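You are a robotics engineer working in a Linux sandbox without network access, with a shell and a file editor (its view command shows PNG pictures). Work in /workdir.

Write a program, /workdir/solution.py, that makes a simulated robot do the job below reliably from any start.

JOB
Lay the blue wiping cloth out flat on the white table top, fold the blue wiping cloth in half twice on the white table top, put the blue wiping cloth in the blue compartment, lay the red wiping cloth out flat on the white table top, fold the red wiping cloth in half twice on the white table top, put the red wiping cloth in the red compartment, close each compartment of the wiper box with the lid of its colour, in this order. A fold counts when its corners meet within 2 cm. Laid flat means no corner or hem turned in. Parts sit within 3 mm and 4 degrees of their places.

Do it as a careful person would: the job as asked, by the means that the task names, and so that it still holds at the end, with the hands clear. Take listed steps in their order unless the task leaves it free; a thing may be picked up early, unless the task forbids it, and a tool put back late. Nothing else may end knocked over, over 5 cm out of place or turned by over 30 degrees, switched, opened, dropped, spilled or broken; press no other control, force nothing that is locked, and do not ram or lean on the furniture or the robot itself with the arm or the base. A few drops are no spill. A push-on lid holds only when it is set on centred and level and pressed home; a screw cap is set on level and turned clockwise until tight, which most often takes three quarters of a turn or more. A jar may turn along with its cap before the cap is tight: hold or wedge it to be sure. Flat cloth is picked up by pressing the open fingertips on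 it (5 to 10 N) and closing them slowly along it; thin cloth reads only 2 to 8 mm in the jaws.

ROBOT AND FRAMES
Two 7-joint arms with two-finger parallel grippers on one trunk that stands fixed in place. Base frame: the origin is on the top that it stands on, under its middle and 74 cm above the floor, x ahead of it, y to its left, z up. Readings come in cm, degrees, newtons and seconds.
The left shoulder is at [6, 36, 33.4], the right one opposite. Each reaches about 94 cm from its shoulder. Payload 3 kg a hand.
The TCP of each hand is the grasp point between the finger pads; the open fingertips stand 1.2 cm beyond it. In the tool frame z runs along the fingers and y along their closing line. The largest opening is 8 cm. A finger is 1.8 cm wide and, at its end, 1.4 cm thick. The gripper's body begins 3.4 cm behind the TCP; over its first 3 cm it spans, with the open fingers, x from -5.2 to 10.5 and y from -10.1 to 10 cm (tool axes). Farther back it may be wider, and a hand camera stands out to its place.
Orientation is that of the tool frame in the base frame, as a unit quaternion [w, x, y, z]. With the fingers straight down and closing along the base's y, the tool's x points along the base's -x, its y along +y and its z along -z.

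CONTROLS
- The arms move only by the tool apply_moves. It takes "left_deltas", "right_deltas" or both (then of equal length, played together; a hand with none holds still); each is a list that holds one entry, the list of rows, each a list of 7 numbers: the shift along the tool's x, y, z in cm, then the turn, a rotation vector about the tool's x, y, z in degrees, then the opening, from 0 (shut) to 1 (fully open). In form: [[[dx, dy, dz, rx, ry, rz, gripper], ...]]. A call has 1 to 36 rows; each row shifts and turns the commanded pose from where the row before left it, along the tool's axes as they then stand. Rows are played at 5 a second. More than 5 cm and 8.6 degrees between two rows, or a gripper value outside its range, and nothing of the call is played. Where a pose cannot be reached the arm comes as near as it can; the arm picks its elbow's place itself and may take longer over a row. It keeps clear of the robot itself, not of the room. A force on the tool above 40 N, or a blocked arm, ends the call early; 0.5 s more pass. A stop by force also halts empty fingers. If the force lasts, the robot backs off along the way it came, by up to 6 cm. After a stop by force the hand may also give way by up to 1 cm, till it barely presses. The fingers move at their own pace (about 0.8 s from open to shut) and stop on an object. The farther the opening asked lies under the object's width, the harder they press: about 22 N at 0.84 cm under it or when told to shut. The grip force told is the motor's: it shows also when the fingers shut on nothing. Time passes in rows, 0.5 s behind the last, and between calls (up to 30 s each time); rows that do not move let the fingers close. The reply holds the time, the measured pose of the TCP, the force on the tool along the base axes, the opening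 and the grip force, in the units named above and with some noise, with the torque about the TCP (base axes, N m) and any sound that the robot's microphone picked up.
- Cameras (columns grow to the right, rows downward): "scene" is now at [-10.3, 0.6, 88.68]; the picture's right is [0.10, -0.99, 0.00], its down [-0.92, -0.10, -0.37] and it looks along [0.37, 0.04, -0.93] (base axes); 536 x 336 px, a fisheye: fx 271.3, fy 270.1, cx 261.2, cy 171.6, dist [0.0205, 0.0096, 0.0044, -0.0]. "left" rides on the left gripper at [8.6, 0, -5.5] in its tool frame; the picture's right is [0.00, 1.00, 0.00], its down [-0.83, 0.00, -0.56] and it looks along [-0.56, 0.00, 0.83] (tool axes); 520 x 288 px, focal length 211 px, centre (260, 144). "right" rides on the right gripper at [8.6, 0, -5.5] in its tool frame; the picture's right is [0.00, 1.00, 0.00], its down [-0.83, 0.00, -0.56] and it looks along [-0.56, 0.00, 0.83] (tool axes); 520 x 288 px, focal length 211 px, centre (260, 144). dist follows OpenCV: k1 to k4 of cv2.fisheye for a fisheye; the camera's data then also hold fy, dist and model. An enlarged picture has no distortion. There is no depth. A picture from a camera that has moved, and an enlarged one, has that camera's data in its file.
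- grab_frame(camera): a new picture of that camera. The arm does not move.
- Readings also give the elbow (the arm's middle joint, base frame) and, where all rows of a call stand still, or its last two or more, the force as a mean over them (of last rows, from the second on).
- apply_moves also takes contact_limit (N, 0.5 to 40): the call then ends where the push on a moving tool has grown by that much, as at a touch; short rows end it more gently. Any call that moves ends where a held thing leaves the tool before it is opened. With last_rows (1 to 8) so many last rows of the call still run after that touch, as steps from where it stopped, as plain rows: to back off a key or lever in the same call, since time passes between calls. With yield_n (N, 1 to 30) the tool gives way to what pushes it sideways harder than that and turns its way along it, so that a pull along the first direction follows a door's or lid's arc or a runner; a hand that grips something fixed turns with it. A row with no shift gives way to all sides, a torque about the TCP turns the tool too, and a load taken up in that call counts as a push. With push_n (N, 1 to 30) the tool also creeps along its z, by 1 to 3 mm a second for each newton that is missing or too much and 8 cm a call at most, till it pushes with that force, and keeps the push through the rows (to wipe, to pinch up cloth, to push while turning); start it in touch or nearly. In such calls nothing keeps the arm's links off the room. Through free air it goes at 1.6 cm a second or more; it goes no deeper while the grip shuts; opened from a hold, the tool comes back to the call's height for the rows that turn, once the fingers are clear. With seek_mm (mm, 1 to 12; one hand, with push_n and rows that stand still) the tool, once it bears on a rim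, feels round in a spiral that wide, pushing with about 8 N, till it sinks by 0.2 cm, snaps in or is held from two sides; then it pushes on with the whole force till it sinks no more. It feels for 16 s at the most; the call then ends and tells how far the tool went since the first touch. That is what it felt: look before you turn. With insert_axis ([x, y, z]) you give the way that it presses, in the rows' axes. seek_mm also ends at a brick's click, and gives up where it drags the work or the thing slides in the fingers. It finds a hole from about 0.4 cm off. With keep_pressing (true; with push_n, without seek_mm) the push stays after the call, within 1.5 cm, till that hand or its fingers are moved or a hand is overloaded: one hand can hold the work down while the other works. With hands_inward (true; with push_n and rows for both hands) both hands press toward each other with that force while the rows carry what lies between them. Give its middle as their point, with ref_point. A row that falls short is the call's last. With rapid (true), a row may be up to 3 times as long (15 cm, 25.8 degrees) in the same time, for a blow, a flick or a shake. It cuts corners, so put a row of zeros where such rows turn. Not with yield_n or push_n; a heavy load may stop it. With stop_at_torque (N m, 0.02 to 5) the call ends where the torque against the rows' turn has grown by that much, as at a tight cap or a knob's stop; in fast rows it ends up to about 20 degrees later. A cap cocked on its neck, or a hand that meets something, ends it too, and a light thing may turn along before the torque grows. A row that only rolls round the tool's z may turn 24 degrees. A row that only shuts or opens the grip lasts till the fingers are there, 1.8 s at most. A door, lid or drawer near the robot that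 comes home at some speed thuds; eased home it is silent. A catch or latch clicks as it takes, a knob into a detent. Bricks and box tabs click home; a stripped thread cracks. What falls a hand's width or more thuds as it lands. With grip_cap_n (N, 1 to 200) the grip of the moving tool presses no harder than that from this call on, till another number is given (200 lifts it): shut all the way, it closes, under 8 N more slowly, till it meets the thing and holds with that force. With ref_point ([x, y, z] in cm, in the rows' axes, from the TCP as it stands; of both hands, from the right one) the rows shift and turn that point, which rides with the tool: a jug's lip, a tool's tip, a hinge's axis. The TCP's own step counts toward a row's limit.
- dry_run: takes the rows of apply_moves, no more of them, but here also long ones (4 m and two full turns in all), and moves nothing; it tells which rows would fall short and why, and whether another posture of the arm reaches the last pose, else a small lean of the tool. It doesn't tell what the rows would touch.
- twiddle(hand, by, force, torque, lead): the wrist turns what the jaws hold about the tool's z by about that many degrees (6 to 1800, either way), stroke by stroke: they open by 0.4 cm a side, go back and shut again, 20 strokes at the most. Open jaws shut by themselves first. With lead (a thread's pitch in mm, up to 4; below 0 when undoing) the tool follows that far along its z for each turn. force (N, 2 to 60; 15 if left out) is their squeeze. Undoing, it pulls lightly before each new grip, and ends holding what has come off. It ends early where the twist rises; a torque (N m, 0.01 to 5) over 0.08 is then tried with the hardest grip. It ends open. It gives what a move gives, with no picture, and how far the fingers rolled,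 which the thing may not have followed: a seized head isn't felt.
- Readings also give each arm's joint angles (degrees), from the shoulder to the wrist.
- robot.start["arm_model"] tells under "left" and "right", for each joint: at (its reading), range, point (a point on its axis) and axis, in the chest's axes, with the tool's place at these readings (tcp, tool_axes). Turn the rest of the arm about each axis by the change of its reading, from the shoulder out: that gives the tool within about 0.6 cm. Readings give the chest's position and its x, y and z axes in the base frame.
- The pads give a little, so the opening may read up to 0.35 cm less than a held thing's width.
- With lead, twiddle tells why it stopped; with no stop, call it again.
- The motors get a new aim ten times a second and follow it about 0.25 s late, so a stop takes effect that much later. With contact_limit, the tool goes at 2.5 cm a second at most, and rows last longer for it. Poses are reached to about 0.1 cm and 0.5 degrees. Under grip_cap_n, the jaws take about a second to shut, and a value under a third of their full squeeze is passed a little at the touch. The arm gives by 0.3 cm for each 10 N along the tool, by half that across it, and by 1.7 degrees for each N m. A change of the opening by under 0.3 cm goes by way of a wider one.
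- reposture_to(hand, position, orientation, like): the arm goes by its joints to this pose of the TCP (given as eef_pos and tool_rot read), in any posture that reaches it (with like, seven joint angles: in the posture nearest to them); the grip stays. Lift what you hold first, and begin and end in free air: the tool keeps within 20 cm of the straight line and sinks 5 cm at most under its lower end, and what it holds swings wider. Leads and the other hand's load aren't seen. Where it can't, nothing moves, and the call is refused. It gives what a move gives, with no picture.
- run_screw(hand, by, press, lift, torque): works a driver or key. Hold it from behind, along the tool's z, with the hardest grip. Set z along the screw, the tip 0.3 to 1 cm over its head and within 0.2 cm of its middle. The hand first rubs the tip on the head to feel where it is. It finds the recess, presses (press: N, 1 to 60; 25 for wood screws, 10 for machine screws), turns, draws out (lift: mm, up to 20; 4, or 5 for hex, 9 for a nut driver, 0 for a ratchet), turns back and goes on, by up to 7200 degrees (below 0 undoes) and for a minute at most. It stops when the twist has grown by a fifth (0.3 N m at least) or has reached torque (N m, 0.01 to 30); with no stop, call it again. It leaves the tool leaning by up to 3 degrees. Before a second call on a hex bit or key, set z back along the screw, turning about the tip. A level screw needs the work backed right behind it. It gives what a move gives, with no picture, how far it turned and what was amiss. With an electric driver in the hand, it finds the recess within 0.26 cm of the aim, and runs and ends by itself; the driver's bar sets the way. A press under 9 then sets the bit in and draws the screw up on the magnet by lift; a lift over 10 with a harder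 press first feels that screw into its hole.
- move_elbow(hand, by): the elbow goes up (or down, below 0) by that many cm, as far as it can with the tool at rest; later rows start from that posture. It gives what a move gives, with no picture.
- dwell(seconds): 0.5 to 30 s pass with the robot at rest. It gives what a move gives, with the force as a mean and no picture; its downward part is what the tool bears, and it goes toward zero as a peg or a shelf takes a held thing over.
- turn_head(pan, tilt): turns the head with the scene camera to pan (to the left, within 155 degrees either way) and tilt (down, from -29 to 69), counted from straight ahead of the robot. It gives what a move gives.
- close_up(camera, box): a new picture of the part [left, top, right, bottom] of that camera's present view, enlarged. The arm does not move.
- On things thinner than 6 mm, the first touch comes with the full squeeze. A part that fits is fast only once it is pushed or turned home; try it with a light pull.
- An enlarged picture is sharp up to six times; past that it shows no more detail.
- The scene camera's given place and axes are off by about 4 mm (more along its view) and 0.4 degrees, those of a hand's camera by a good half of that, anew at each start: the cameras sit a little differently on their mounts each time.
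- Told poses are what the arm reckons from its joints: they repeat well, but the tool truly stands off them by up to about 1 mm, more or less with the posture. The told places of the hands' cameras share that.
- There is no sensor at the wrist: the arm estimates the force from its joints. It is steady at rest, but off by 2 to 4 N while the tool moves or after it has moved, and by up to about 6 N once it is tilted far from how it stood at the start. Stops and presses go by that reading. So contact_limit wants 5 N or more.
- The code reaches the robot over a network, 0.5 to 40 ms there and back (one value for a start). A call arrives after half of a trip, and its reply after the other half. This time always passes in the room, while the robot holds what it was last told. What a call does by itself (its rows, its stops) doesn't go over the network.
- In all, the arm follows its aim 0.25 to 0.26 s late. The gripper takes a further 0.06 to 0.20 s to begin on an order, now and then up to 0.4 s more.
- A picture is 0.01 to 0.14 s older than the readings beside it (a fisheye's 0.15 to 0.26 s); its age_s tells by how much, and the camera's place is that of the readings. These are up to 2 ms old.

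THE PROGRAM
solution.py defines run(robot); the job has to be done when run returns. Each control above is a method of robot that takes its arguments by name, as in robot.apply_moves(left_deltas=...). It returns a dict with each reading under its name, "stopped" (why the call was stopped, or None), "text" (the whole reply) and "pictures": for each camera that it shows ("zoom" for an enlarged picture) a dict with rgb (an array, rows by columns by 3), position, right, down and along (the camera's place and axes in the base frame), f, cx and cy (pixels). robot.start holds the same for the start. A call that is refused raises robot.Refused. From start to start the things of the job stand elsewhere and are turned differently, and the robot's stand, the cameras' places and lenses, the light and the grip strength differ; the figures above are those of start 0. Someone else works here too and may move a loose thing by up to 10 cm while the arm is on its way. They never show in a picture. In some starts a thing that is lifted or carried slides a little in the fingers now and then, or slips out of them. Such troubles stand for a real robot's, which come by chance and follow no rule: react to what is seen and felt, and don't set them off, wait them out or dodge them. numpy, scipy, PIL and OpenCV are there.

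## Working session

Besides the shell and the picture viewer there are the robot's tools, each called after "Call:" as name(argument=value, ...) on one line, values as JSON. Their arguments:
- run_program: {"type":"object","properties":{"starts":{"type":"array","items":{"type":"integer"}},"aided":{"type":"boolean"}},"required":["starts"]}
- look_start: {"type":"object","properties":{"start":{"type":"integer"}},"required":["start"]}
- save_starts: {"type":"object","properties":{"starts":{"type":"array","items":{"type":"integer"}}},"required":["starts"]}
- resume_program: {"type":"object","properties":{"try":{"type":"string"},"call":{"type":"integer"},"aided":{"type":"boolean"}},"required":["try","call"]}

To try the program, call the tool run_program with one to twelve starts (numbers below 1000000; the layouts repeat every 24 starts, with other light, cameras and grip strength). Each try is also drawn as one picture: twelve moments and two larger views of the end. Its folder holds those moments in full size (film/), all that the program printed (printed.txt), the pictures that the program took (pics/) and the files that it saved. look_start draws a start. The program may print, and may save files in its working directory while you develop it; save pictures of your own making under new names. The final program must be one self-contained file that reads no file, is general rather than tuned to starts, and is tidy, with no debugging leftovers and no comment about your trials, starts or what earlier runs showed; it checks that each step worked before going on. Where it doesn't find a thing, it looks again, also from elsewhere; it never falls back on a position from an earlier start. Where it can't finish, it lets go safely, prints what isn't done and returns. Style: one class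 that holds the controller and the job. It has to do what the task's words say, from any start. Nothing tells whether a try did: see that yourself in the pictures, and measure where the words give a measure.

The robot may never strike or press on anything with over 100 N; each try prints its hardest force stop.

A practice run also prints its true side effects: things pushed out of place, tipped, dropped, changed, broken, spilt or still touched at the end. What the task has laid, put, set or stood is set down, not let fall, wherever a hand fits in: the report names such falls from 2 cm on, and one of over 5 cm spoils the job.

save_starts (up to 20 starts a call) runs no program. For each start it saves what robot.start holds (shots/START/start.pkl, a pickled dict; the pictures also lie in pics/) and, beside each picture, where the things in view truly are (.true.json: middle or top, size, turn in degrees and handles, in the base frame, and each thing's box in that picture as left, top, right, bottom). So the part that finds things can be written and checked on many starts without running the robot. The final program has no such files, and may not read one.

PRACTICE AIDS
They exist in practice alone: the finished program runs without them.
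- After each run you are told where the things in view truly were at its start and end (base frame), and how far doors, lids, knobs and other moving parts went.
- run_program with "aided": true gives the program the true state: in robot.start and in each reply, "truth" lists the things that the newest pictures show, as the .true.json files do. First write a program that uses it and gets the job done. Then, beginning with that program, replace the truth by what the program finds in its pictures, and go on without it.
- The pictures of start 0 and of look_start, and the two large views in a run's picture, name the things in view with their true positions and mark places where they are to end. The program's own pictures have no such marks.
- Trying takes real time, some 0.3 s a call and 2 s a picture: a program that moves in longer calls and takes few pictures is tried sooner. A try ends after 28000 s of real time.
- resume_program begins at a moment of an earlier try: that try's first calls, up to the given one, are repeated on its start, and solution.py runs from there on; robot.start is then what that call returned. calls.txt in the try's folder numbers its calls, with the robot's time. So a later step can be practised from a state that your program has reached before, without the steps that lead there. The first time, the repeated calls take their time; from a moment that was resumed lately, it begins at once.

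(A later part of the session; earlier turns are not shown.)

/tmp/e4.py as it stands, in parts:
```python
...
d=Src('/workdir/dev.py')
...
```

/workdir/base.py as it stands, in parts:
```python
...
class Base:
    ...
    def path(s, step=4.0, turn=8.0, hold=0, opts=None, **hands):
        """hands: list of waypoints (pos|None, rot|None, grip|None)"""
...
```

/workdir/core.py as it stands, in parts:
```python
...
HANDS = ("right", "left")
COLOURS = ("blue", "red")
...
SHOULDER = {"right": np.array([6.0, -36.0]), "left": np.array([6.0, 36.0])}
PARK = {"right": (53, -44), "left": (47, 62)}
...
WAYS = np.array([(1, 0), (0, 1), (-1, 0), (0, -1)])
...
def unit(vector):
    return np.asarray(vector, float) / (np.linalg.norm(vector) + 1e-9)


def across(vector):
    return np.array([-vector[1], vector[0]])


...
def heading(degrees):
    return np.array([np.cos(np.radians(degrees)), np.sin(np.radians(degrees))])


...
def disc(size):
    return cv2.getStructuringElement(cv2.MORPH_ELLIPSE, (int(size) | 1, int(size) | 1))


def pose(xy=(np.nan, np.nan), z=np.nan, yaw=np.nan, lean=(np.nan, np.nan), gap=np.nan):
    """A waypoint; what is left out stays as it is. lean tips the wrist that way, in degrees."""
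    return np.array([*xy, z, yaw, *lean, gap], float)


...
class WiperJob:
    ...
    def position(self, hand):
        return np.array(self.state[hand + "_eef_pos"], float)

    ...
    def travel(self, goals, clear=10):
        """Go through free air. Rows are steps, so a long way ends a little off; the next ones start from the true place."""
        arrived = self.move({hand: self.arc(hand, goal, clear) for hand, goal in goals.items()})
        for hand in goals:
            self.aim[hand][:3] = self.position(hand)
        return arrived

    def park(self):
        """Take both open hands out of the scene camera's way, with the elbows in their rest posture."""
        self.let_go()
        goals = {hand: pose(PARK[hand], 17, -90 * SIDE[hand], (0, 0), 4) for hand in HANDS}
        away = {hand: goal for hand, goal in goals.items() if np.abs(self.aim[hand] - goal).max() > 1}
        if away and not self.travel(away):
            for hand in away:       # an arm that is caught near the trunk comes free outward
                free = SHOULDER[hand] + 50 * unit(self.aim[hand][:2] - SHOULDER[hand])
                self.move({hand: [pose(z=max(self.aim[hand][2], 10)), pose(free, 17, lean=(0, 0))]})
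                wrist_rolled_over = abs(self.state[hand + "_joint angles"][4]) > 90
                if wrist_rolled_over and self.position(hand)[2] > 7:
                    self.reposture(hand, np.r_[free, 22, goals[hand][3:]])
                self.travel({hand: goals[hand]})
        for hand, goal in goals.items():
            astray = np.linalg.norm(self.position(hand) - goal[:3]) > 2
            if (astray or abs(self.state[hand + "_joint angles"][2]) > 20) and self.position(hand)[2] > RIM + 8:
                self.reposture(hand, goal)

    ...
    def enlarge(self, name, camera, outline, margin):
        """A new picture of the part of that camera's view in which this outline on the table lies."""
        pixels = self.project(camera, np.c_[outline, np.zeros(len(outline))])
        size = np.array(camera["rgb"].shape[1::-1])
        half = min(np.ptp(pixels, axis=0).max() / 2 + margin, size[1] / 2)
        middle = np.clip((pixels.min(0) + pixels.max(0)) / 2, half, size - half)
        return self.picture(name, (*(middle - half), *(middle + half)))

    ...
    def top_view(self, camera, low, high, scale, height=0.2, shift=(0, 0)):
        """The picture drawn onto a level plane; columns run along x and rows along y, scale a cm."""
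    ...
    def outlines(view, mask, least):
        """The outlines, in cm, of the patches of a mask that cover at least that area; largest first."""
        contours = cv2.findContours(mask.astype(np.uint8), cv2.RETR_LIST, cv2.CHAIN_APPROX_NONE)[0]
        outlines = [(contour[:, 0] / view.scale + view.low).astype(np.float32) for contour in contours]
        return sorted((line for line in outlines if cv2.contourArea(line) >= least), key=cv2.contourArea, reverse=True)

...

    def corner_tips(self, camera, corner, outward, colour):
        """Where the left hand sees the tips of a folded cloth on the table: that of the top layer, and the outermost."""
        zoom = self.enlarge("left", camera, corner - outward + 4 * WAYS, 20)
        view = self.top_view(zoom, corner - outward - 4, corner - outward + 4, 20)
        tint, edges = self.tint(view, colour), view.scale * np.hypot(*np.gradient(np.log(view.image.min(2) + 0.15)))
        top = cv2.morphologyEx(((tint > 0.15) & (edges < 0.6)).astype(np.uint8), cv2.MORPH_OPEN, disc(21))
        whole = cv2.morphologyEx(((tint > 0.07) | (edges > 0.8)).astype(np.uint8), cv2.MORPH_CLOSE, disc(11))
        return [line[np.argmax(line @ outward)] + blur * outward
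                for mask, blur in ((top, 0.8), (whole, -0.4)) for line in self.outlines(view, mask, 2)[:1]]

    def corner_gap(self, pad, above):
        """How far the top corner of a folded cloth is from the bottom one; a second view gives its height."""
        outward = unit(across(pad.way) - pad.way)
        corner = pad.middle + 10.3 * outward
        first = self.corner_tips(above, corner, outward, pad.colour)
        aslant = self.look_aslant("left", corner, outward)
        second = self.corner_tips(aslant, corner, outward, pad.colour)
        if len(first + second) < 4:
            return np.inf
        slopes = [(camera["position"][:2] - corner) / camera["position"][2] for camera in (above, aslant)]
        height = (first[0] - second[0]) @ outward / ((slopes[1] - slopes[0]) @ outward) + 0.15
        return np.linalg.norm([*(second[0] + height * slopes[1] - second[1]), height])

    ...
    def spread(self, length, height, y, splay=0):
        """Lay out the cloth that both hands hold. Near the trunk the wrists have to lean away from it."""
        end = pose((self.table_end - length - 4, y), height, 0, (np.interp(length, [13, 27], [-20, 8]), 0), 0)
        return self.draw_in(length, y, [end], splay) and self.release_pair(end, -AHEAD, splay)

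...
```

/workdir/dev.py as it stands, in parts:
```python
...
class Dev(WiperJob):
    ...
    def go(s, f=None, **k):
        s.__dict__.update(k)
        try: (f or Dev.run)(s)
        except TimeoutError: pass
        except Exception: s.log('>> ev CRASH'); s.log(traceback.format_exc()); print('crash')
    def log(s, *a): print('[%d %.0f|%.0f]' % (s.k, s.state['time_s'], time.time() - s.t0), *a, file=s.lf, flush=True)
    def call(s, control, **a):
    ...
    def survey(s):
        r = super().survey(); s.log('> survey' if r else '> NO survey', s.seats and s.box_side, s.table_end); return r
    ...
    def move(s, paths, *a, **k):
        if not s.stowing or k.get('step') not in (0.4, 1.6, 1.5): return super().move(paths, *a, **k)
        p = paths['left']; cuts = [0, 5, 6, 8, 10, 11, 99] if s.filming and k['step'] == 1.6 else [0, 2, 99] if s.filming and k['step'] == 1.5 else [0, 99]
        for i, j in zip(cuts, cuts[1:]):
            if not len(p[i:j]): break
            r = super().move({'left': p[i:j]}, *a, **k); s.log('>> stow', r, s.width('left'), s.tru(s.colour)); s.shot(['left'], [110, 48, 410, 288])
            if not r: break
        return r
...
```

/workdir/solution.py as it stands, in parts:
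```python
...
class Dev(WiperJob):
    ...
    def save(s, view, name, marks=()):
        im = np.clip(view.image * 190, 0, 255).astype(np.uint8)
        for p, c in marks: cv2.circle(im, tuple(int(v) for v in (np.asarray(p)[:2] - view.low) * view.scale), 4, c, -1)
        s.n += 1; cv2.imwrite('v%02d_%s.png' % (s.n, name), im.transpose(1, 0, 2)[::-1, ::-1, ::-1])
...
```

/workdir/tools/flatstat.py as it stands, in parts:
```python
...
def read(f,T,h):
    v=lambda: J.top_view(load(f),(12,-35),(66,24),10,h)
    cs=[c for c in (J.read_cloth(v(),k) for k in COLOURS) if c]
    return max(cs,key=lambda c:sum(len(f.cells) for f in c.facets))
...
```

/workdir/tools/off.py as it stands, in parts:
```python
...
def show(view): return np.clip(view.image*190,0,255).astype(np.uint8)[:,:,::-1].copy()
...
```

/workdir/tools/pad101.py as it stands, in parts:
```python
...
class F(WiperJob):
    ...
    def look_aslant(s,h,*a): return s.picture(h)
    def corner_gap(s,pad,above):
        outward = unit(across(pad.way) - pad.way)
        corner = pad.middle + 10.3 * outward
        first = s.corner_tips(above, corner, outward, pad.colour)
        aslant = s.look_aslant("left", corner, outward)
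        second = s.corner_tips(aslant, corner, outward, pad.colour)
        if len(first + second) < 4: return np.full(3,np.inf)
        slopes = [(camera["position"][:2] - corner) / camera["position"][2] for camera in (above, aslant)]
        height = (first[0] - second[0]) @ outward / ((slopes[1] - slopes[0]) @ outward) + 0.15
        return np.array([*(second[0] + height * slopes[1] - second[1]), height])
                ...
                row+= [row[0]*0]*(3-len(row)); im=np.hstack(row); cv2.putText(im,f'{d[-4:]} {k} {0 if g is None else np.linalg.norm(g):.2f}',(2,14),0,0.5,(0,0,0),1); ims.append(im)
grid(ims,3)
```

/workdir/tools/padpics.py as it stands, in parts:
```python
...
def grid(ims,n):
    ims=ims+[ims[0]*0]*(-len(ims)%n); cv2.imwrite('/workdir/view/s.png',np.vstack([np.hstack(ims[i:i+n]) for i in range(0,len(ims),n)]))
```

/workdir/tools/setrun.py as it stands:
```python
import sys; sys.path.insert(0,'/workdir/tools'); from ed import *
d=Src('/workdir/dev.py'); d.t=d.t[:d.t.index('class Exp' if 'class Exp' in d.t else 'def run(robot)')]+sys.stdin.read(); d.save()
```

Call:
resume_program(try="107_start7205", call=2)

```text
start 7205: the program ran to its end; ended at 40 s after 12 calls; force stops 0; side effects: none; picture: runs/109_start7205/film.png
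truly, at the start (base frame, cm): blue wiping cloth middle [50.5, -17.9, 1.8], its own corners [[48.8, -20.2, 0.1], [44.2, -11.9, 3.0], [48.5, -23.0, 1.6], [57.5, -23.9, 0.1]], 25% lying open; white table top top [19.5, 11.0, 0.0], turned 90.0 degrees; blue compartment top [48.3, 39.0, 0.4], turned 90.0 degrees; red wiping cloth middle [19.1, -20.8, 1.6], its own corners [[22.1, -32.5, 0.4], [21.9, -22.6, 0.1], [26.1, -8.3, 0.1], [9.3, -20.6, 0.1]], 32% lying open; red compartment top [28.7, 39.0, 0.4], turned 90.0 degrees; blue lid middle [17.1, 61.6, 1.8], turned 88.0 degrees; red lid middle [49.9, 61.5, 1.8], turned -95.0 degrees
truly, at the end (base frame, cm): blue wiping cloth middle [50.5, -17.9, 1.8], its own corners [[48.8, -20.2, 0.1], [44.2, -11.8, 3.0], [48.4, -23.0, 1.5], [57.5, -24.0, 0.1]], 25% lying open; white table top top [19.5, 11.0, 0.0], turned 90.0 degrees; blue compartment top [48.3, 39.0, 0.4], turned 90.0 degrees; red wiping cloth middle [19.1, -20.8, 1.6], its own corners [[22.1, -32.5, 0.4], [21.9, -22.6, 0.1], [26.1, -8.3, 0.1], [9.3, -20.6, 0.1]], 32% lying open; red compartment top [28.7, 39.0, 0.4], turned 90.0 degrees; blue lid middle [17.1, 61.6, 1.8], turned 88.0 degrees; red lid middle [49.9, 61.5, 1.8], turned -95.0 degrees; wiper box middle [38.5, 39.0, 2.5], turned 90.0 degrees
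```

```bash
cd /workdir; cat runs/109*/log.txt | cut -c1-240; python3 tools/pad101.py $(ls -d runs/107_* | grep -v 7213) | sed 's/np.float64//; s/array//'; cp view/s.png view/c.png; python3 tools/box101.py runs/107_*
```

```text
[1 5|2] > survey 27.2 61.75
[2 6|2] rep r [52.99,-44.02,16.97] F [-1.0,2.0,-2.0] w 3.99 q [-8,3,-2,142,0,35,-100]
[3 8|5] rep l [46.89,62.11,16.96] F [1.0,1.0,-0.0] w 3.99 q [-27,5,-5,140,1,35,-123]
[4 13|12] app r [30.26,-7.81,10.0] F [0.0,0.0,-2.0] w 0.0 q [21,2,22,161,-57,13,101]
[4 13|12] app l [51.48,-8.52,9.97] F [-0.0,1.0,1.0] w 0.0 q [16,43,30,97,-13,57,-132]
[5 17|19] app r [30.35,-7.79,2.23] F [2.0,2.0,-1.0] w 0.0 q [88,27,-44,154,-67,-8,119]
[5 17|19] app l [51.55,-8.52,2.21] F [1.0,-1.0,2.0] w 0.0 q [18,51,27,95,-16,50,-132]
[6 22|25] app r [66.01,-8.86,30.49] F [-0.0,0.0,-2.0] w 0.0 q [136,-44,-101,107,-45,53,-40]
[6 22|25] app l [66.08,12.21,30.5] F [1.0,1.0,1.0] w 0.0 q [0,12,21,112,8,42,-75]
[7 27|31] app r [31.01,-8.81,2.37] F [-2.0,3.0,-2.0] w 0.0 q [142,-50,-124,151,-85,24,4]
[7 27|31] app l [31.09,12.24,2.44] F [-1.0,-0.0,1.0] w 0.0 q [-11,25,41,163,-7,-2,-56]
[8 29|35] app r [24.98,-8.79,2.09] F [-1.0,1.0,-3.0] w 3.18 q [144,-50,-126,156,-89,23,11]
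[8 29|35] app l [25.08,12.22,2.08] F [2.0,-0.0,2.0] w 3.18 q [-11,26,44,169,-6,-5,-54]
[9 30|37] app r [38.99,-8.72,10.41] F [-1.0,4.0,-3.0] w 3.18 q [128,-53,-105,145,-56,42,-21]
[9 30|37] app l [39.11,12.17,10.4] F [0.0,-1.0,2.0] w 3.18 q [-46,22,71,152,-8,26,-59]
[9 30|37] >> park
[10 34|41] app r [53.02,-44.0,16.99] F [-2.0,2.0,-4.0] w 3.99 q [85,-48,-94,137,-60,59,-59]
[10 34|41] app l [47.09,62.03,17.02] F [-1.0,0.0,2.0] w 3.99 q [-95,10,61,139,-15,37,-112]
[11 37|48] rep r [52.99,-43.98,16.98] F [-1.0,1.0,-2.0] w 3.99 q [-12,3,2,142,-1,35,-99]
[12 40|50] rep l [46.95,62.02,16.98] F [-2.0,1.0,-0.0] w 3.99 q [-37,5,4,140,-1,36,-122]
runs/107_start7201 [-0.07 -0.02 -0.24] 61.8
   123 blue max [7.4  7.28] min [-7.24 -7.6 ] gap (([-0.43,  0.07,  1.03]), (1.12))
   139 blue max [7.35 7.31] min [-7.25 -7.5 ] gap (([-0.57, -0.11,  1.01]), (1.17))
   261 red max [6.9  7.39] min [-7.59 -7.23] gap (([-0.  , -0.16,  1.16]), (1.17))
   277 red max [6.86 7.36] min [-7.56 -7.16] gap (([-0.04, -0.16,  1.2 ]), (1.21))
runs/107_start7203 [-0.14  0.08 -0.42] 62.0
   105 blue max [7.03 7.38] min [-7.4  -7.12] gap (([ 0.04, -0.14,  0.9 ]), (0.92))
   121 blue max [6.94 7.35] min [-7.36 -7.16] gap (([ 0.18, -0.11,  0.9 ]), (0.93))
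   264 red max [7.29 7.29] min [-7.27 -7.98] gap (([-0.12,  0.18,  1.3 ]), (1.32))
   280 red max [7.15 7.28] min [-7.18 -7.89] gap (([-0.28, -0.04,  1.34]), (1.37))
runs/107_start7205 [ 0.08  0.13 -0.37] 62.0
   171 blue max [7.24 7.19] min [-7.41 -7.55] gap (([-0.24,  0.23,  2.01]), (2.04))
runs/107_start7207 [ 0.18  0.12 -0.11] 62.0
   282 blue max [7.07 7.41] min [-8.06 -7.31] gap (([ 0.99, -0.01,  1.06]), (1.45))
   298 blue max [7.03 7.27] min [-8.21 -7.38] gap (([ 1.02, -0.12,  1.04]), (1.46))
   403 red max [7.33 7.37] min [-7.15 -7.65] gap (([-0.41,  0.1 ,  0.89]), (0.99))
   420 red max [7.26 7.24] min [-7.16 -7.66] gap (([-0.26,  0.17,  0.86]), (0.91))
runs/107_start7209 [-0.01  0.31  0.11] 62.0
   145 blue max [7.1  7.31] min [-7.24 -7.16] gap (([-0.09, -0.17,  1.1 ]), (1.12))
   162 blue max [6.99 7.18] min [-7.22 -7.16] gap (([-0.04, -0.22,  1.12]), (1.14))
   281 red max [6.97 7.34] min [-7.53 -7.26] gap (([-0.01, -0.3 ,  1.29]), (1.33))
   298 red max [6.89 7.19] min [-7.49 -7.12] gap (([ 0.3 , -0.12,  1.6 ]), (1.63))
   406 red max [6.75 7.37] min [-7.48 -7.65] gap (([0.68, 0.48, 1.75]), (1.94))
   497 red max [7.23 7.33] min [-7.43 -7.43] gap (([0.22, 0.28, 1.57]), (1.61))
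   514 red max [7.19 7.24] min [-7.49 -7.44] gap (([0.21, 0.17, 1.55]), (1.57))
runs/107_start7211 [-0.04  0.34  0.22] 62.0
   142 blue max [6.95 7.21] min [-7.31 -7.33] gap (([ 0.34, -0.16,  0.97]), (1.04))
   159 blue max [6.88 7.23] min [-7.22 -7.33] gap (([ 0.36, -0.06,  1.04]), (1.1))
   285 red max [7.01 7.49] min [-7.44 -7.58] gap (([0.84, 0.16, 1.42]), (1.66))
   301 red max [6.95 7.42] min [-7.48 -7.63] gap (([0.86, 0.13, 1.36]), (1.62))
runs/107_start7215 [ 0.    0.17 -0.19] 61.8
   104 blue max [6.89 7.32] min [-7.64 -7.19] gap (([-0.05, -0.11,  1.16]), (1.17))
   121 blue max [6.82 7.3 ] min [-7.6 -7.2] gap (([-0.08, -0.36,  1.09]), (1.15))
   222 red max [6.9  7.46] min [-7.75 -7.45] gap (([0.78, 0.47, 1.12]), (1.44))
   239 red max [7.03 7.48] min [-7.83 -7.39] gap (([0.82, 0.46, 1.11]), (1.45))
runs/107_start7217 [ 0.29  0.22 -0.34] 62.0
   116 blue max [7.3 7.3] min [-7.38 -7.4 ] gap (([0.28, 0.06, 0.95]), (0.99))
   132 blue max [7.29 7.19] min [-7.4  -7.39] gap (([0.36, 0.23, 1.06]), (1.14))
   257 red max [6.86 7.51] min [-7.25 -7.48] gap (([0.48, 0.19, 1.33]), (1.42))
   273 red max [6.83 7.29] min [-7.23 -7.43] gap (([0.54, 0.22, 1.29]), (1.42))
runs/107_start7219 [ 0.16 -0.14 -0.68] 61.8
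   156 blue max [7.22 7.33] min [-7.19 -7.31] gap (([ 0.02, -0.09,  1.05]), (1.06))
   173 blue max [7.23 7.34] min [-7.12 -7.17] gap (([-0.02, -0.15,  0.99]), (1.01))
   268 red max [7.25 7.36] min [-7.2  -7.66] gap (([-0.43,  0.12,  0.81]), (0.93))
   285 red max [7.25 7.27] min [-7.17 -7.63] gap (([-0.3 ,  0.17,  0.77]), (0.84))
runs/107_start7221 [ 0.18 -0.15 -0.1 ] 61.9
   258 blue max [7.31 7.23] min [-7.32 -7.52] gap (([-0.23,  0.22,  1.89]), (1.91))
   387 blue max [7.01 7.35] min [-7.34 -7.18] gap (([-0.19, -0.23,  1.24]), (1.27))
   404 blue max [7.   7.31] min [-7.32 -7.12] gap (([-0.21, -0.31,  1.25]), (1.3))
   503 red max [7.08 7.42] min [-7.29 -7.38] gap (([-0.1 , -0.12,  1.05]), (1.06))
   519 red max [7.02 7.26] min [-7.25 -7.46] gap (([-0.07, -0.19,  1.09]), (1.11))
runs/107_start7223 [ 0.06  0.35 -0.09] 61.9
   103 blue max [7.17 7.32] min [-7.36 -7.22] gap (([-0.24,  0.05,  1.03]), (1.06))
   120 blue max [7.24 7.23] min [-7.42 -7.34] gap (([-0.36, -0.07,  1.  ]), (1.07))
   225 red max [7.08 7.41] min [-7.34 -7.43] gap (([0.48, 0.18, 1.35]), (1.45))
   241 red max [7.11 7.41] min [-7.29 -7.51] gap (([0.57, 0.27, 1.38]), (1.52))
7201 153 blue extent 7.52 [ 0.4 -0.8]
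7201 291 red extent 7.68 [-0.2 -0.1]
7203 135 blue extent 7.54 [0.3 0. ]
7203 294 red extent 7.32 [ 0.1 -0.8]
7207 312 blue extent 7.71 [0.5 0.2]
7207 434 red extent 7.67 [ 0.4 -0.4]
7209 176 blue extent 7.71 [ 0.2 -0.4]
7209 534 red extent 7.74 [-0.  -0.6]
7211 173 blue extent 7.74 [ 0.4 -0.5]
7211 315 red extent 7.88 [-0.1 -0.4]
7213 140 blue extent 7.78 [ 0.4 -0. ]
7213 282 red extent 7.84 [ 0.2 -0.1]
7215 135 blue extent 7.57 [0.7 0.4]
7215 253 red extent 8.05 [ 0. -0.]
7217 146 blue extent 7.78 [ 0.2 -0.7]
7217 293 red extent 7.73 [0.3 0.4]
7219 187 blue extent 7.54 [ 0.3 -0.5]
7219 299 red extent 7.45 [-0.  -1.4]
7221 418 blue extent 7.62 [ 0.2 -0. ]
7221 533 red extent 7.76 [0.2 0.2]
7223 134 blue extent 7.69 [-0.2 -0.8]
7223 255 red extent 7.99 [-0.3  0. ]
```

```bash
cd /workdir && cp view/s.png view/box107.png; python3 tools/setrun.py <<'E'
class Exp(Dev):
    def holding(s, hands): return True
    def a(s):
        s.survey(); s.table_end = 62
        for c, x in zip(COLOURS, (48.3, 28.7)): s.seats[c].middle = np.array([x, 39.])
        s.travel({'right': pose((30.3, -7.8), 10, -2, -14 * heading(-2), 0), 'left': pose((51.6, -8.5), 10, -182, -14 * heading(-182), 0)})
        s.move({h: [pose(z=4.2), pose(z=2.2)] for h in HANDS}, step=3, hold=1)
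        s.move({h: [pose(z=1.5)] for h in HANDS}, step=0.04, hold=6)
        s.move({h: [pose(z=3)] for h in HANDS})
        s.spread(27, 2.4, s.lane + 3.5, 14)
        s.log('>> elbow', s.state['right_elbow'])
        if s.position('right')[2] > 10: 
            s.move({'right': [pose((31, -9), 2.4), pose((24, -10.5), 2.1), pose(z=9), pose((20, -14), 9)]}, step=2)
        s.log('>> up'); s.move({'right': [pose(z=10)]})
        s.log('>> old way')
        back = s.aim['right'].copy()
        free = SHOULDER['right'] + 50 * unit(s.aim['right'][:2] - SHOULDER['right'])
        s.travel({'left': pose(PARK['left'], 17, -90, (0, 0), 4)})
        s.move({'right': [pose(free, 17, lean=(0, 0))]})
        s.move({'right': [back]})
        r = s.call('move_elbow', hand='right', by=20); s.log(r['text'][:900])
def run(robot):
    Exp(robot).go(Exp.a)
E
```

```text
(no output)
```

Call:
resume_program(try="107_start7205", call=2)

```text
start 7205: the program ran to its end; ended at 45 s after 15 calls; force stops 0; side effects: none; picture: runs/110_start7205/film.png
truly, at the start (base frame, cm): blue wiping cloth middle [50.5, -17.9, 1.8], its own corners [[48.8, -20.2, 0.1], [44.2, -11.9, 3.0], [48.5, -23.0, 1.6], [57.5, -23.9, 0.1]], 25% lying open; white table top top [19.5, 11.0, 0.0], turned 90.0 degrees; blue compartment top [48.3, 39.0, 0.4], turned 90.0 degrees; red wiping cloth middle [19.1, -20.8, 1.6], its own corners [[22.1, -32.5, 0.4], [21.9, -22.6, 0.1], [26.1, -8.3, 0.1], [9.3, -20.6, 0.1]], 32% lying open; red compartment top [28.7, 39.0, 0.4], turned 90.0 degrees; blue lid middle [17.1, 61.6, 1.8], turned 88.0 degrees; red lid middle [49.9, 61.5, 1.8], turned -95.0 degrees
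truly, at the end (base frame, cm): blue wiping cloth middle [50.5, -17.9, 1.8], its own corners [[48.8, -20.2, 0.1], [44.2, -11.9, 3.0], [48.5, -23.1, 1.5], [57.5, -24.0, 0.1]], 25% lying open; white table top top [19.5, 11.0, 0.0], turned 90.0 degrees; blue compartment top [48.3, 39.0, 0.4], turned 90.0 degrees; red wiping cloth middle [19.1, -20.8, 1.6], its own corners [[22.1, -32.5, 0.4], [21.9, -22.6, 0.1], [26.1, -8.3, 0.1], [9.3, -20.6, 0.1]], 32% lying open; red compartment top [28.7, 39.0, 0.4], turned 90.0 degrees; blue lid middle [17.1, 61.6, 1.8], turned 88.0 degrees; red lid middle [49.9, 61.5, 1.8], turned -95.0 degrees; wiper box middle [38.5, 39.0, 2.5], turned 90.0 degrees
```

```bash
cd /workdir; cat runs/110*/log.txt | grep -v "app l" | cut -c1-240
```

```text
[1 5|1] > survey 27.2 61.75
[2 11|6] app r [30.27,-7.83,9.92] F [0.0,1.0,-2.0] w 0.0 q [22,2,22,161,-57,13,101]
[3 13|11] app r [30.31,-7.85,2.18] F [0.0,1.0,-2.0] w 0.0 q [90,28,-45,154,-67,-9,119]
[4 19|23] app r [30.31,-7.77,1.46] F [1.0,1.0,-2.0] w 0.0 q [91,29,-42,158,-38,-11,95]
[5 19|25] app r [30.28,-7.81,2.92] F [1.0,1.0,-2.0] w 0.0 q [92,25,-43,160,-39,-8,94]
[6 24|30] app r [65.96,-8.57,30.5] F [0.0,2.0,-2.0] w 0.0 q [136,-51,-96,106,-53,58,-36]
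[7 29|38] app r [30.99,-8.61,2.33] F [0.0,2.0,-4.0] w 0.0 q [140,-54,-122,151,-87,28,4]
[8 31|42] app r [24.99,-8.53,2.04] F [-0.0,4.0,-2.0] w 3.18 q [141,-55,-123,156,-91,28,11]
[9 33|45] app r [38.98,-8.46,10.39] F [-3.0,1.0,-3.0] w 3.18 q [127,-56,-104,145,-60,44,-19]
[9 33|45] >> elbow [28.89, -52.9, 49.5]
[10 36|49] app r [24.06,-10.45,5.15] F [-1.0,4.0,-3.0] w 3.18 q [132,-48,-116,162,-84,27,6]
[10 36|49] >> ! right hand out of reach, approached as far as the arm can: row 12 (row 12: the arm would meet the robot's body; short by 0.3 cm and 0.0 degrees)
[10 36|49] >> up
[11 36|51] app r [24.06,-10.44,5.14] F [-1.0,2.0,-2.0] w 3.18 q [132,-48,-116,162,-84,27,6]
[11 36|51] >> ! right hand out of reach, approached as far as the arm can: row 1 (row 1: the arm would meet the robot's body; short by 2.4 cm and 0.0 degrees)
[11 36|51] >> old way
[13 42|57] app r [34.9,4.74,16.98] F [-1.0,2.0,-1.0] w 3.18 q [154,-43,-98,133,-55,55,2]
[14 44|60] app r [24.05,-10.42,5.2] F [-2.0,2.0,-2.0] w 3.18 q [133,-48,-116,162,-83,26,5]
[15 45|62] time_s: 45.0
left_eef_pos: [47.62, 61.91, 16.69]
left_tool_rot: [0.0, 0.71, 0.705, -0.001]
left_wrist_force: [0.4, 1.1, 0.9]
left_moment: [-0.09, 0.03, 0.0]
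left_gripper_width: 3.99
left_grip_force: 0.1
left_joint angles: [-109.3, 26.3, 76.0, 136.7, -38.6, 43.6, -95.2]
left_elbow: [8.3, 53.61, 60.81]
right_eef_pos: [24.02, -10.4, 5.19]
right_tool_rot: [-0.011, 0.699, -0.697, -0.16]
right_wrist_force: [-1.6, 3.0, -2.1]
right_moment: [-0.14, -0.03, 0.01]
right_gripper_width: 3.18
right_grip_force: 0.1
right_joint angles: [140.5, -37.6, -120.8, 163.0, -74.3, 15.5, 0.7]
right_elbow: [28.0, -44.88, 55.91]
right hand out of reach, approached as far as the arm can: row 1
chest position: [-0.0, 0.01, 33.4]
chest axes: [[1.0, 0.0, 0.0], [0.0, 1.0, 0.0], [0.0, 0.0, 1.0]]
head pan, tilt: [0.0, 58.1]
```

```bash
cd /workdir && python3 - <<'E'
import sys; sys.path.insert(0,'tools'); from ed import *
s=Src()
s.rep("[pose(z=max(self.aim[hand][2], 10)), pose(free, 17, lean=(0, 0))]","[pose(free, 17, lean=(0, 0))]")
s.rep("comes free outward\n","comes free outward, not upward\n")
s.save()
t=open('tools/pad101.py').read()
t=t.replace("    def corner_gap(s,pad,above):",'''    def corner_tips(self, camera, corner, outward, colour):
        zoom = self.enlarge("left", camera, corner - outward + 4 * WAYS, 20)
        view = self.top_view(zoom, corner - outward - 4, corner - outward + 4, 20)
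        tint, edges = self.tint(view, colour), view.scale * np.hypot(*np.gradient(np.log(view.image.min(2) + 0.15)))
        top = cv2.morphologyEx(((tint > 0.15) & (edges < 0.6)).astype(np.uint8), cv2.MORPH_OPEN, disc(21))
        whole = cv2.morphologyEx(((tint > 0.07) | (edges > 0.8)).astype(np.uint8), cv2.MORPH_CLOSE, disc(11))
        L=self.outlines(view, top, 2)
        if L:
            line=L[0]; d=line@outward; near=line[d>d.max()-0.4]@across(outward)
            im=show(view); cv2.polylines(im,[((line-view.low)*20).astype(np.int32)],True,(0,255,0),1)
            FE.append((np.ptp(near),up(im),self.P[self.ks[self.i-1]][5:18]+' %d'%self.ks[self.i-1],camera['along'][2]<-0.98))
        return [line[np.argmax(line @ outward)] + blur * outward
                for mask, blur in ((top, 0.8), (whole, -0.4)) for line in self.outlines(view, mask, 2)[:1]]
    def corner_gap(s,pad,above):''').replace("ims=[]\n","ims=[]; FE=[]\n").replace("print(","(lambda *a:0)(")
t=t.replace("grid(ims,3)","""G=[]
for ab in (True,False):
    E=sorted([f for f in FE if f[3]==ab],key=lambda f:-f[0])
    print(ab,len(E),np.percentile([f[0] for f in E],[10,50,90]).round(2),[(round(float(f[0]),2),f[2]) for f in E[:11]])
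    for f in E[:11]:
        im=f[1].copy(); cv2.putText(im,'%s %.2f'%(f[2][9:],f[0]),(2,12),0,0.42,(0,0,0),1); G.append(im)
grid(G,11)""")
open('tools/ear.py','w').write(t)
E
cp core.py solution.py; python3 tools/ear.py runs/099_* runs/100_* runs/101_* runs/107_*
```

```text
True 216 [1.13 1.2  1.31] [(2.62, '107_start7213 265'), (2.51, '107_start7213 249'), (1.56, '100_start5060 507'), (1.49, '107_start7217 117'), (1.45, '099_start5046 121'), (1.41, '099_start5051 289'), (1.41, '100_start5056 127'), (1.41, '099_start5051 304'), (1.35, '100_start5056 110'), (1.34, '100_start5061 138'), (1.34, '100_start5060 192')]
False 216 [1.17 1.31 1.7 ] [(2.93, '101_start7218 476'), (2.86, '100_start5060 510'), (2.73, '101_start7218 1399'), (2.41, '107_start7209 410'), (2.33, '100_start5058 278'), (2.09, '099_start5046 107'), (2.05, '100_start5058 262'), (2.05, '107_start7209 302'), (2.02, '107_start7205 175'), (2.02, '100_start5061 275'), (1.98, '099_start5042 288')]
```

View /workdir/view/s.png

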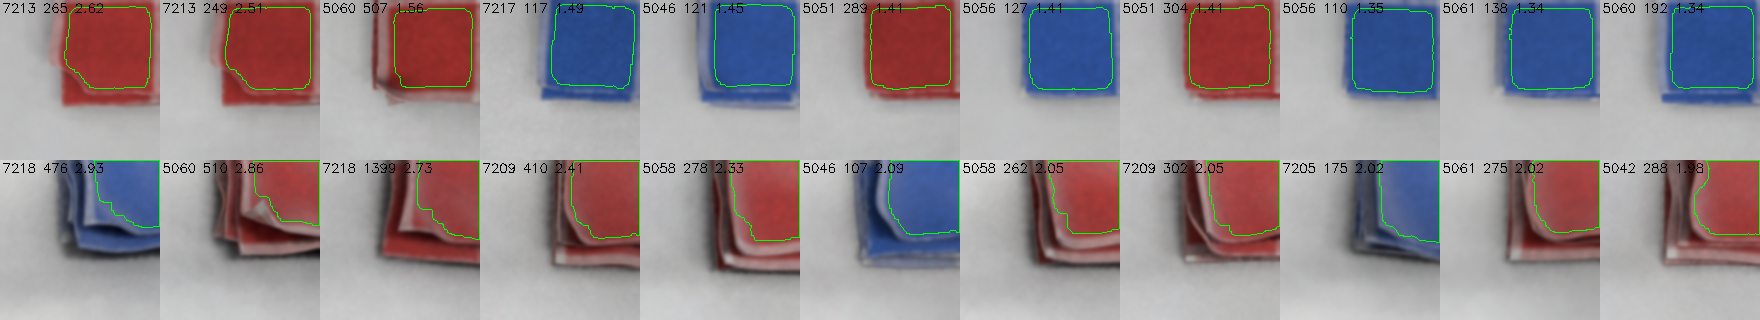

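```bash
cd /workdir && python3 - <<'E'
import sys; sys.path.insert(0,'tools'); from ed import *
s=Src()
s.rep('''    def corner_tips(self, camera, corner, outward, colour):
        """Where the left hand sees the tips of a folded cloth on the table: that of the top layer, and the outermost."""
''','''    def corner_tips(self, camera, corner, outward, colour, bluntest=np.inf):
        """Where the left hand sees the tips of a folded cloth on the table: that of the top layer, and the outermost.

        None are given if the top layer ends wider than bluntest: its tip is then turned in.
        """
''')
s.rep('''        return [line[np.argmax(line @ outward)] + blur * outward
                for mask, blur in ((top, 0.8), (whole, -0.4)) for line in self.outlines(view, mask, 2)[:1]]
''','''        lines = [line for mask in (top, whole) for line in self.outlines(view, mask, 2)[:1]]
        ends = [line[line @ outward > (line @ outward).max() - 0.4] for line in lines]
        if len(ends) < 2 or np.ptp(ends[0] @ across(outward)) > bluntest:
            return []
        return [end[np.argmax(end @ outward)] + blur * outward for end, blur in zip(ends, (0.8, -0.4))]
''')
s.rep("first = self.corner_tips(above, corner, outward, pad.colour)","first = self.corner_tips(above, corner, outward, pad.colour, bluntest=1.9)")
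s.save()
E
sed -i 's/first = s.corner_tips(above, corner, outward, pad.colour)/first = s.corner_tips(above, corner, outward, pad.colour, bluntest=1.9)/' tools/pad101.py
python3 tools/pad101.py runs/107_start7213 runs/107_start7201 | sed 's/np.float64//; s/array//'; python3 tools/pad101.py runs/101_* runs/107_* | grep -c inf
cp core.py solution.py; cp core.py old/core_1112.py; python3 -c "import solution"; diff old/core_1000.py solution.py; tail -3 solution.py
```

```text
runs/107_start7213 [-0.07  0.29  0.06] 62.0
   111 blue max [6.96 7.34] min [-7.45 -7.18] gap (([-0.23, -0.33,  0.97]), (1.05))
   126 blue max [6.97 7.27] min [-7.34 -7.13] gap (([-0.28, -0.44,  0.99]), (1.12))
   248 red max [6.85 7.39] min [-7.65 -7.4 ] gap (([inf, inf, inf]), (inf))
   264 red max [6.76 7.3 ] min [-7.66 -7.41] gap (([inf, inf, inf]), (inf))
runs/107_start7201 [-0.07 -0.02 -0.24] 61.8
   123 blue max [7.4  7.28] min [-7.24 -7.6 ] gap (([-0.43,  0.07,  1.03]), (1.12))
   139 blue max [7.35 7.31] min [-7.25 -7.5 ] gap (([-0.57, -0.11,  1.01]), (1.17))
   261 red max [6.9  7.39] min [-7.59 -7.23] gap (([-0.  , -0.16,  1.16]), (1.17))
   277 red max [6.86 7.36] min [-7.56 -7.16] gap (([-0.04, -0.16,  1.2 ]), (1.21))
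2
203c203
<             for hand in away:       # an arm that is caught near the trunk comes free outward
---
>             for hand in away:       # an arm that is caught near the trunk comes free outward, not upward
205c205
<                 self.move({hand: [pose(z=max(self.aim[hand][2], 10)), pose(free, 17, lean=(0, 0))]})
---
>                 self.move({hand: [pose(free, 17, lean=(0, 0))]})
479,480c479,483
<     def corner_tips(self, camera, corner, outward, colour):
<         """Where the left hand sees the tips of a folded cloth on the table: that of the top layer, and the outermost."""
---
>     def corner_tips(self, camera, corner, outward, colour, bluntest=np.inf):
>         """Where the left hand sees the tips of a folded cloth on the table: that of the top layer, and the outermost.
> 
>         None are given if the top layer ends wider than bluntest: its tip is then turned in.
>         """
486,487c489,493
<         return [line[np.argmax(line @ outward)] + blur * outward
<                 for mask, blur in ((top, 0.8), (whole, -0.4)) for line in self.outlines(view, mask, 2)[:1]]
---
>         lines = [line for mask in (top, whole) for line in self.outlines(view, mask, 2)[:1]]
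>         ends = [line[line @ outward > (line @ outward).max() - 0.4] for line in lines]
>         if len(ends) < 2 or np.ptp(ends[0] @ across(outward)) > bluntest:
>             return []
>         return [end[np.argmax(end @ outward)] + blur * outward for end, blur in zip(ends, (0.8, -0.4))]
493c499
<         first = self.corner_tips(above, corner, outward, pad.colour)
---
>         first = self.corner_tips(above, corner, outward, pad.colour, bluntest=1.9)

def run(robot):
    WiperJob(robot).run()
```

Call:
run_program(starts=[8000,8005,8010,8015,8020])

```text
start 8000: the program ran to its end; ended at 1018 s after 498 calls; force stops 1, the hardest at 40 N; side effects: none; picture: runs/111_start8000/film.png
truly, at the start (base frame, cm): blue wiping cloth middle [49.4, -22.5, 1.5], its own corners [[49.0, -22.1, 0.1], [46.5, -12.0, 0.1], [44.6, -23.9, 4.0], [59.6, -23.0, 0.1]], 26% lying open; white table top top [19.5, 11.0, 0.0], turned 90.0 degrees; blue compartment top [48.3, 39.0, 0.4], turned 90.0 degrees; red wiping cloth middle [23.2, -16.6, 1.7], its own corners [[28.0, -29.3, 2.1], [27.5, -17.7, 0.1], [28.5, -4.0, 0.1], [15.4, -14.8, 0.1]], 32% lying open; red compartment top [28.7, 39.0, 0.4], turned 90.0 degrees; blue lid middle [18.6, 61.5, 1.8], turned 81.0 degrees; red lid middle [43.3, 61.5, 1.8], turned 79.0 degrees
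truly, at the end (base frame, cm): white table top top [19.5, 11.0, 0.0], turned 90.0 degrees; red wiping cloth middle [28.6, 38.8, 0.9], its own corners [[21.9, 31.9, 1.4], [22.0, 31.5, 0.5], [22.2, 31.4, 0.6], [22.1, 31.5, 1.4]], 26% lying open; blue lid middle [48.3, 38.9, 6.1], turned 90.0 degrees; red lid middle [28.7, 38.9, 6.1], turned 90.0 degrees; wiper box middle [38.5, 39.0, 2.5], turned 90.0 degrees

start 8005: the program ran to its end; ended at 789 s after 395 calls; force stops 5, the hardest at 40 N; side effects: none; picture: runs/111_start8005/film.png
truly, at the start (base frame, cm): blue wiping cloth middle [47.7, -24.1, 1.7], its own corners [[47.6, -23.2, 0.1], [46.0, -10.6, 0.1], [43.1, -27.4, 3.8], [55.3, -31.1, 0.1]], 30% lying open; white table top top [19.5, 11.0, 0.0], turned 90.0 degrees; blue compartment top [48.3, 39.0, 0.4], turned 90.0 degrees; red wiping cloth middle [20.7, -20.1, 1.5], its own corners [[23.1, -30.2, 0.1], [23.3, -20.9, 0.1], [26.1, -8.3, 0.4], [10.8, -25.2, 0.1]], 31% lying open; red compartment top [28.7, 39.0, 0.4], turned 90.0 degrees; blue lid middle [21.9, 66.2, 1.8], turned 110.0 degrees; red lid middle [47.4, 64.4, 1.8], turned 88.0 degrees
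truly, at the end (base frame, cm): white table top top [19.5, 11.0, 0.0], turned 90.0 degrees; red wiping cloth middle [28.7, 38.1, 0.9], its own corners [[21.8, 30.8, 0.6], [21.7, 31.1, 0.5], [22.3, 30.7, 1.8], [22.5, 30.9, 0.8]], 26% lying open; blue lid middle [48.3, 39.0, 6.1], turned 90.0 degrees; red lid middle [28.7, 38.9, 6.1], turned 90.0 degrees; wiper box middle [38.5, 39.0, 2.5], turned 90.0 degrees

start 8010: the program ran to its end; ended at 681 s after 331 calls; force stops 0; side effects: none; picture: runs/111_start8010/film.png
truly, at the start (base frame, cm): blue wiping cloth middle [50.0, -21.9, 1.8], its own corners [[48.2, -23.4, 0.1], [42.3, -17.9, 3.0], [46.3, -26.2, 4.1], [59.8, -25.7, 0.1]], 23% lying open; white table top top [19.5, 6.0, 0.0], turned 90.0 degrees; blue compartment top [48.3, 34.0, 0.4], turned 90.0 degrees; red wiping cloth middle [27.4, -21.9, 1.5], its own corners [[26.3, -31.5, 0.1], [30.1, -24.1, 0.1], [35.2, -10.4, 0.1], [16.8, -22.9, 0.3]], 31% lying open; red compartment top [28.7, 34.0, 0.4], turned 90.0 degrees; blue lid middle [21.3, 57.2, 1.8], turned 71.0 degrees; red lid middle [48.8, 57.0, 1.8], turned 89.0 degrees
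truly, at the end (base frame, cm): blue wiping cloth middle [48.2, 33.4, 0.8], its own corners [[41.7, 25.8, 1.1], [41.7, 25.6, 0.8], [42.0, 25.8, 0.6], [42.1, 26.1, 0.5]], 26% lying open; white table top top [19.5, 6.0, 0.0], turned 90.0 degrees; red wiping cloth middle [28.7, 33.2, 0.9], its own corners [[22.3, 25.6, 1.2], [22.3, 26.0, 0.5], [22.4, 25.6, 0.6], [22.2, 25.7, 1.1]], 25% lying open; blue lid middle [48.3, 34.0, 6.1], turned 90.0 degrees; red lid middle [28.8, 34.1, 6.1], turned 90.0 degrees; wiper box middle [38.5, 34.0, 2.5], turned 90.0 degrees

start 8015: the program ran to its end; ended at 1237 s after 628 calls; force stops 2, the hardest at 40 N; side effects: none; picture: runs/111_start8015/film.png
truly, at the start (base frame, cm): blue wiping cloth middle [49.4, -27.1, 1.6], its own corners [[48.4, -27.1, 0.1], [41.2, -21.5, 2.7], [49.1, -31.0, 1.8], [59.8, -29.7, 0.1]], 28% lying open; white table top top [19.5, 11.0, 0.0], turned 90.0 degrees; blue compartment top [48.3, 39.0, 0.4], turned 90.0 degrees; red wiping cloth middle [21.3, -19.3, 1.4], its own corners [[23.8, -28.1, 0.1], [25.4, -20.0, 0.1], [26.5, -5.7, 0.7], [11.4, -17.9, 0.1]], 35% lying open; red compartment top [28.7, 39.0, 0.4], turned 90.0 degrees; blue lid middle [22.3, 62.6, 1.8], turned -103.0 degrees; red lid middle [45.6, 61.1, 1.8], turned 93.0 degrees
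truly, at the end (base frame, cm): blue wiping cloth middle [48.2, 38.5, 0.9], its own corners [[41.8, 30.7, 1.6], [42.0, 31.1, 0.5], [42.0, 31.0, 1.1], [41.9, 30.6, 1.4]], 26% lying open; white table top top [19.5, 11.0, 0.0], turned 90.0 degrees; blue compartment top [48.3, 39.0, 0.4], turned 90.0 degrees; red wiping cloth middle [27.8, 38.3, 0.9], its own corners [[20.9, 31.5, 0.5], [20.4, 33.1, 1.9], [20.5, 30.9, 0.9], [20.9, 31.3, 0.7]], 26% lying open; red compartment top [28.7, 39.0, 0.4], turned 90.0 degrees; blue lid middle [22.3, 62.6, 1.8], turned -103.0 degrees; red lid middle [45.6, 61.1, 1.8], turned 93.0 degrees; wiper box middle [38.5, 39.0, 2.5], turned 90.0 degrees
Not done: flatten, fold and put away the red cloth
Not done: close the blue compartment
Not done: close the red compartment
Not done: see that the blue lid still sits

start 8020: the program ran to its end; ended at 786 s after 383 calls; force stops 7, the hardest at 40 N; side effects: none; picture: runs/111_start8020/film.png
truly, at the start (base frame, cm): blue wiping cloth middle [47.4, -18.2, 1.9], its own corners [[46.9, -18.7, 0.1], [42.6, -7.7, 0.1], [44.3, -19.0, 5.0], [56.2, -20.0, 0.1]], 26% lying open; white table top top [19.5, 11.0, 0.0], turned 90.0 degrees; blue compartment top [48.3, 39.0, 0.4], turned 90.0 degrees; red wiping cloth middle [23.4, -16.2, 1.4], its own corners [[23.9, -26.3, 0.1], [26.5, -17.5, 0.1], [29.5, -3.4, 0.1], [12.9, -19.6, 0.1]], 32% lying open; red compartment top [28.7, 39.0, 0.4], turned 90.0 degrees; blue lid middle [15.4, 62.7, 1.8], turned 20.0 degrees; red lid middle [43.4, 73.7, 1.8], turned -37.0 degrees
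truly, at the end (base frame, cm): white table top top [19.5, 11.0, 0.0], turned 90.0 degrees; red wiping cloth middle [28.4, 38.2, 0.9], its own corners [[21.0, 31.2, 0.7], [21.3, 31.7, 0.7], [21.2, 31.8, 0.5], [21.3, 31.3, 1.1]], 25% lying open; blue lid middle [48.3, 39.0, 6.1], turned -90.0 degrees; red lid middle [28.7, 38.9, 6.1], turned -90.0 degrees; wiper box middle [38.5, 39.0, 2.5], turned 90.0 degrees
```

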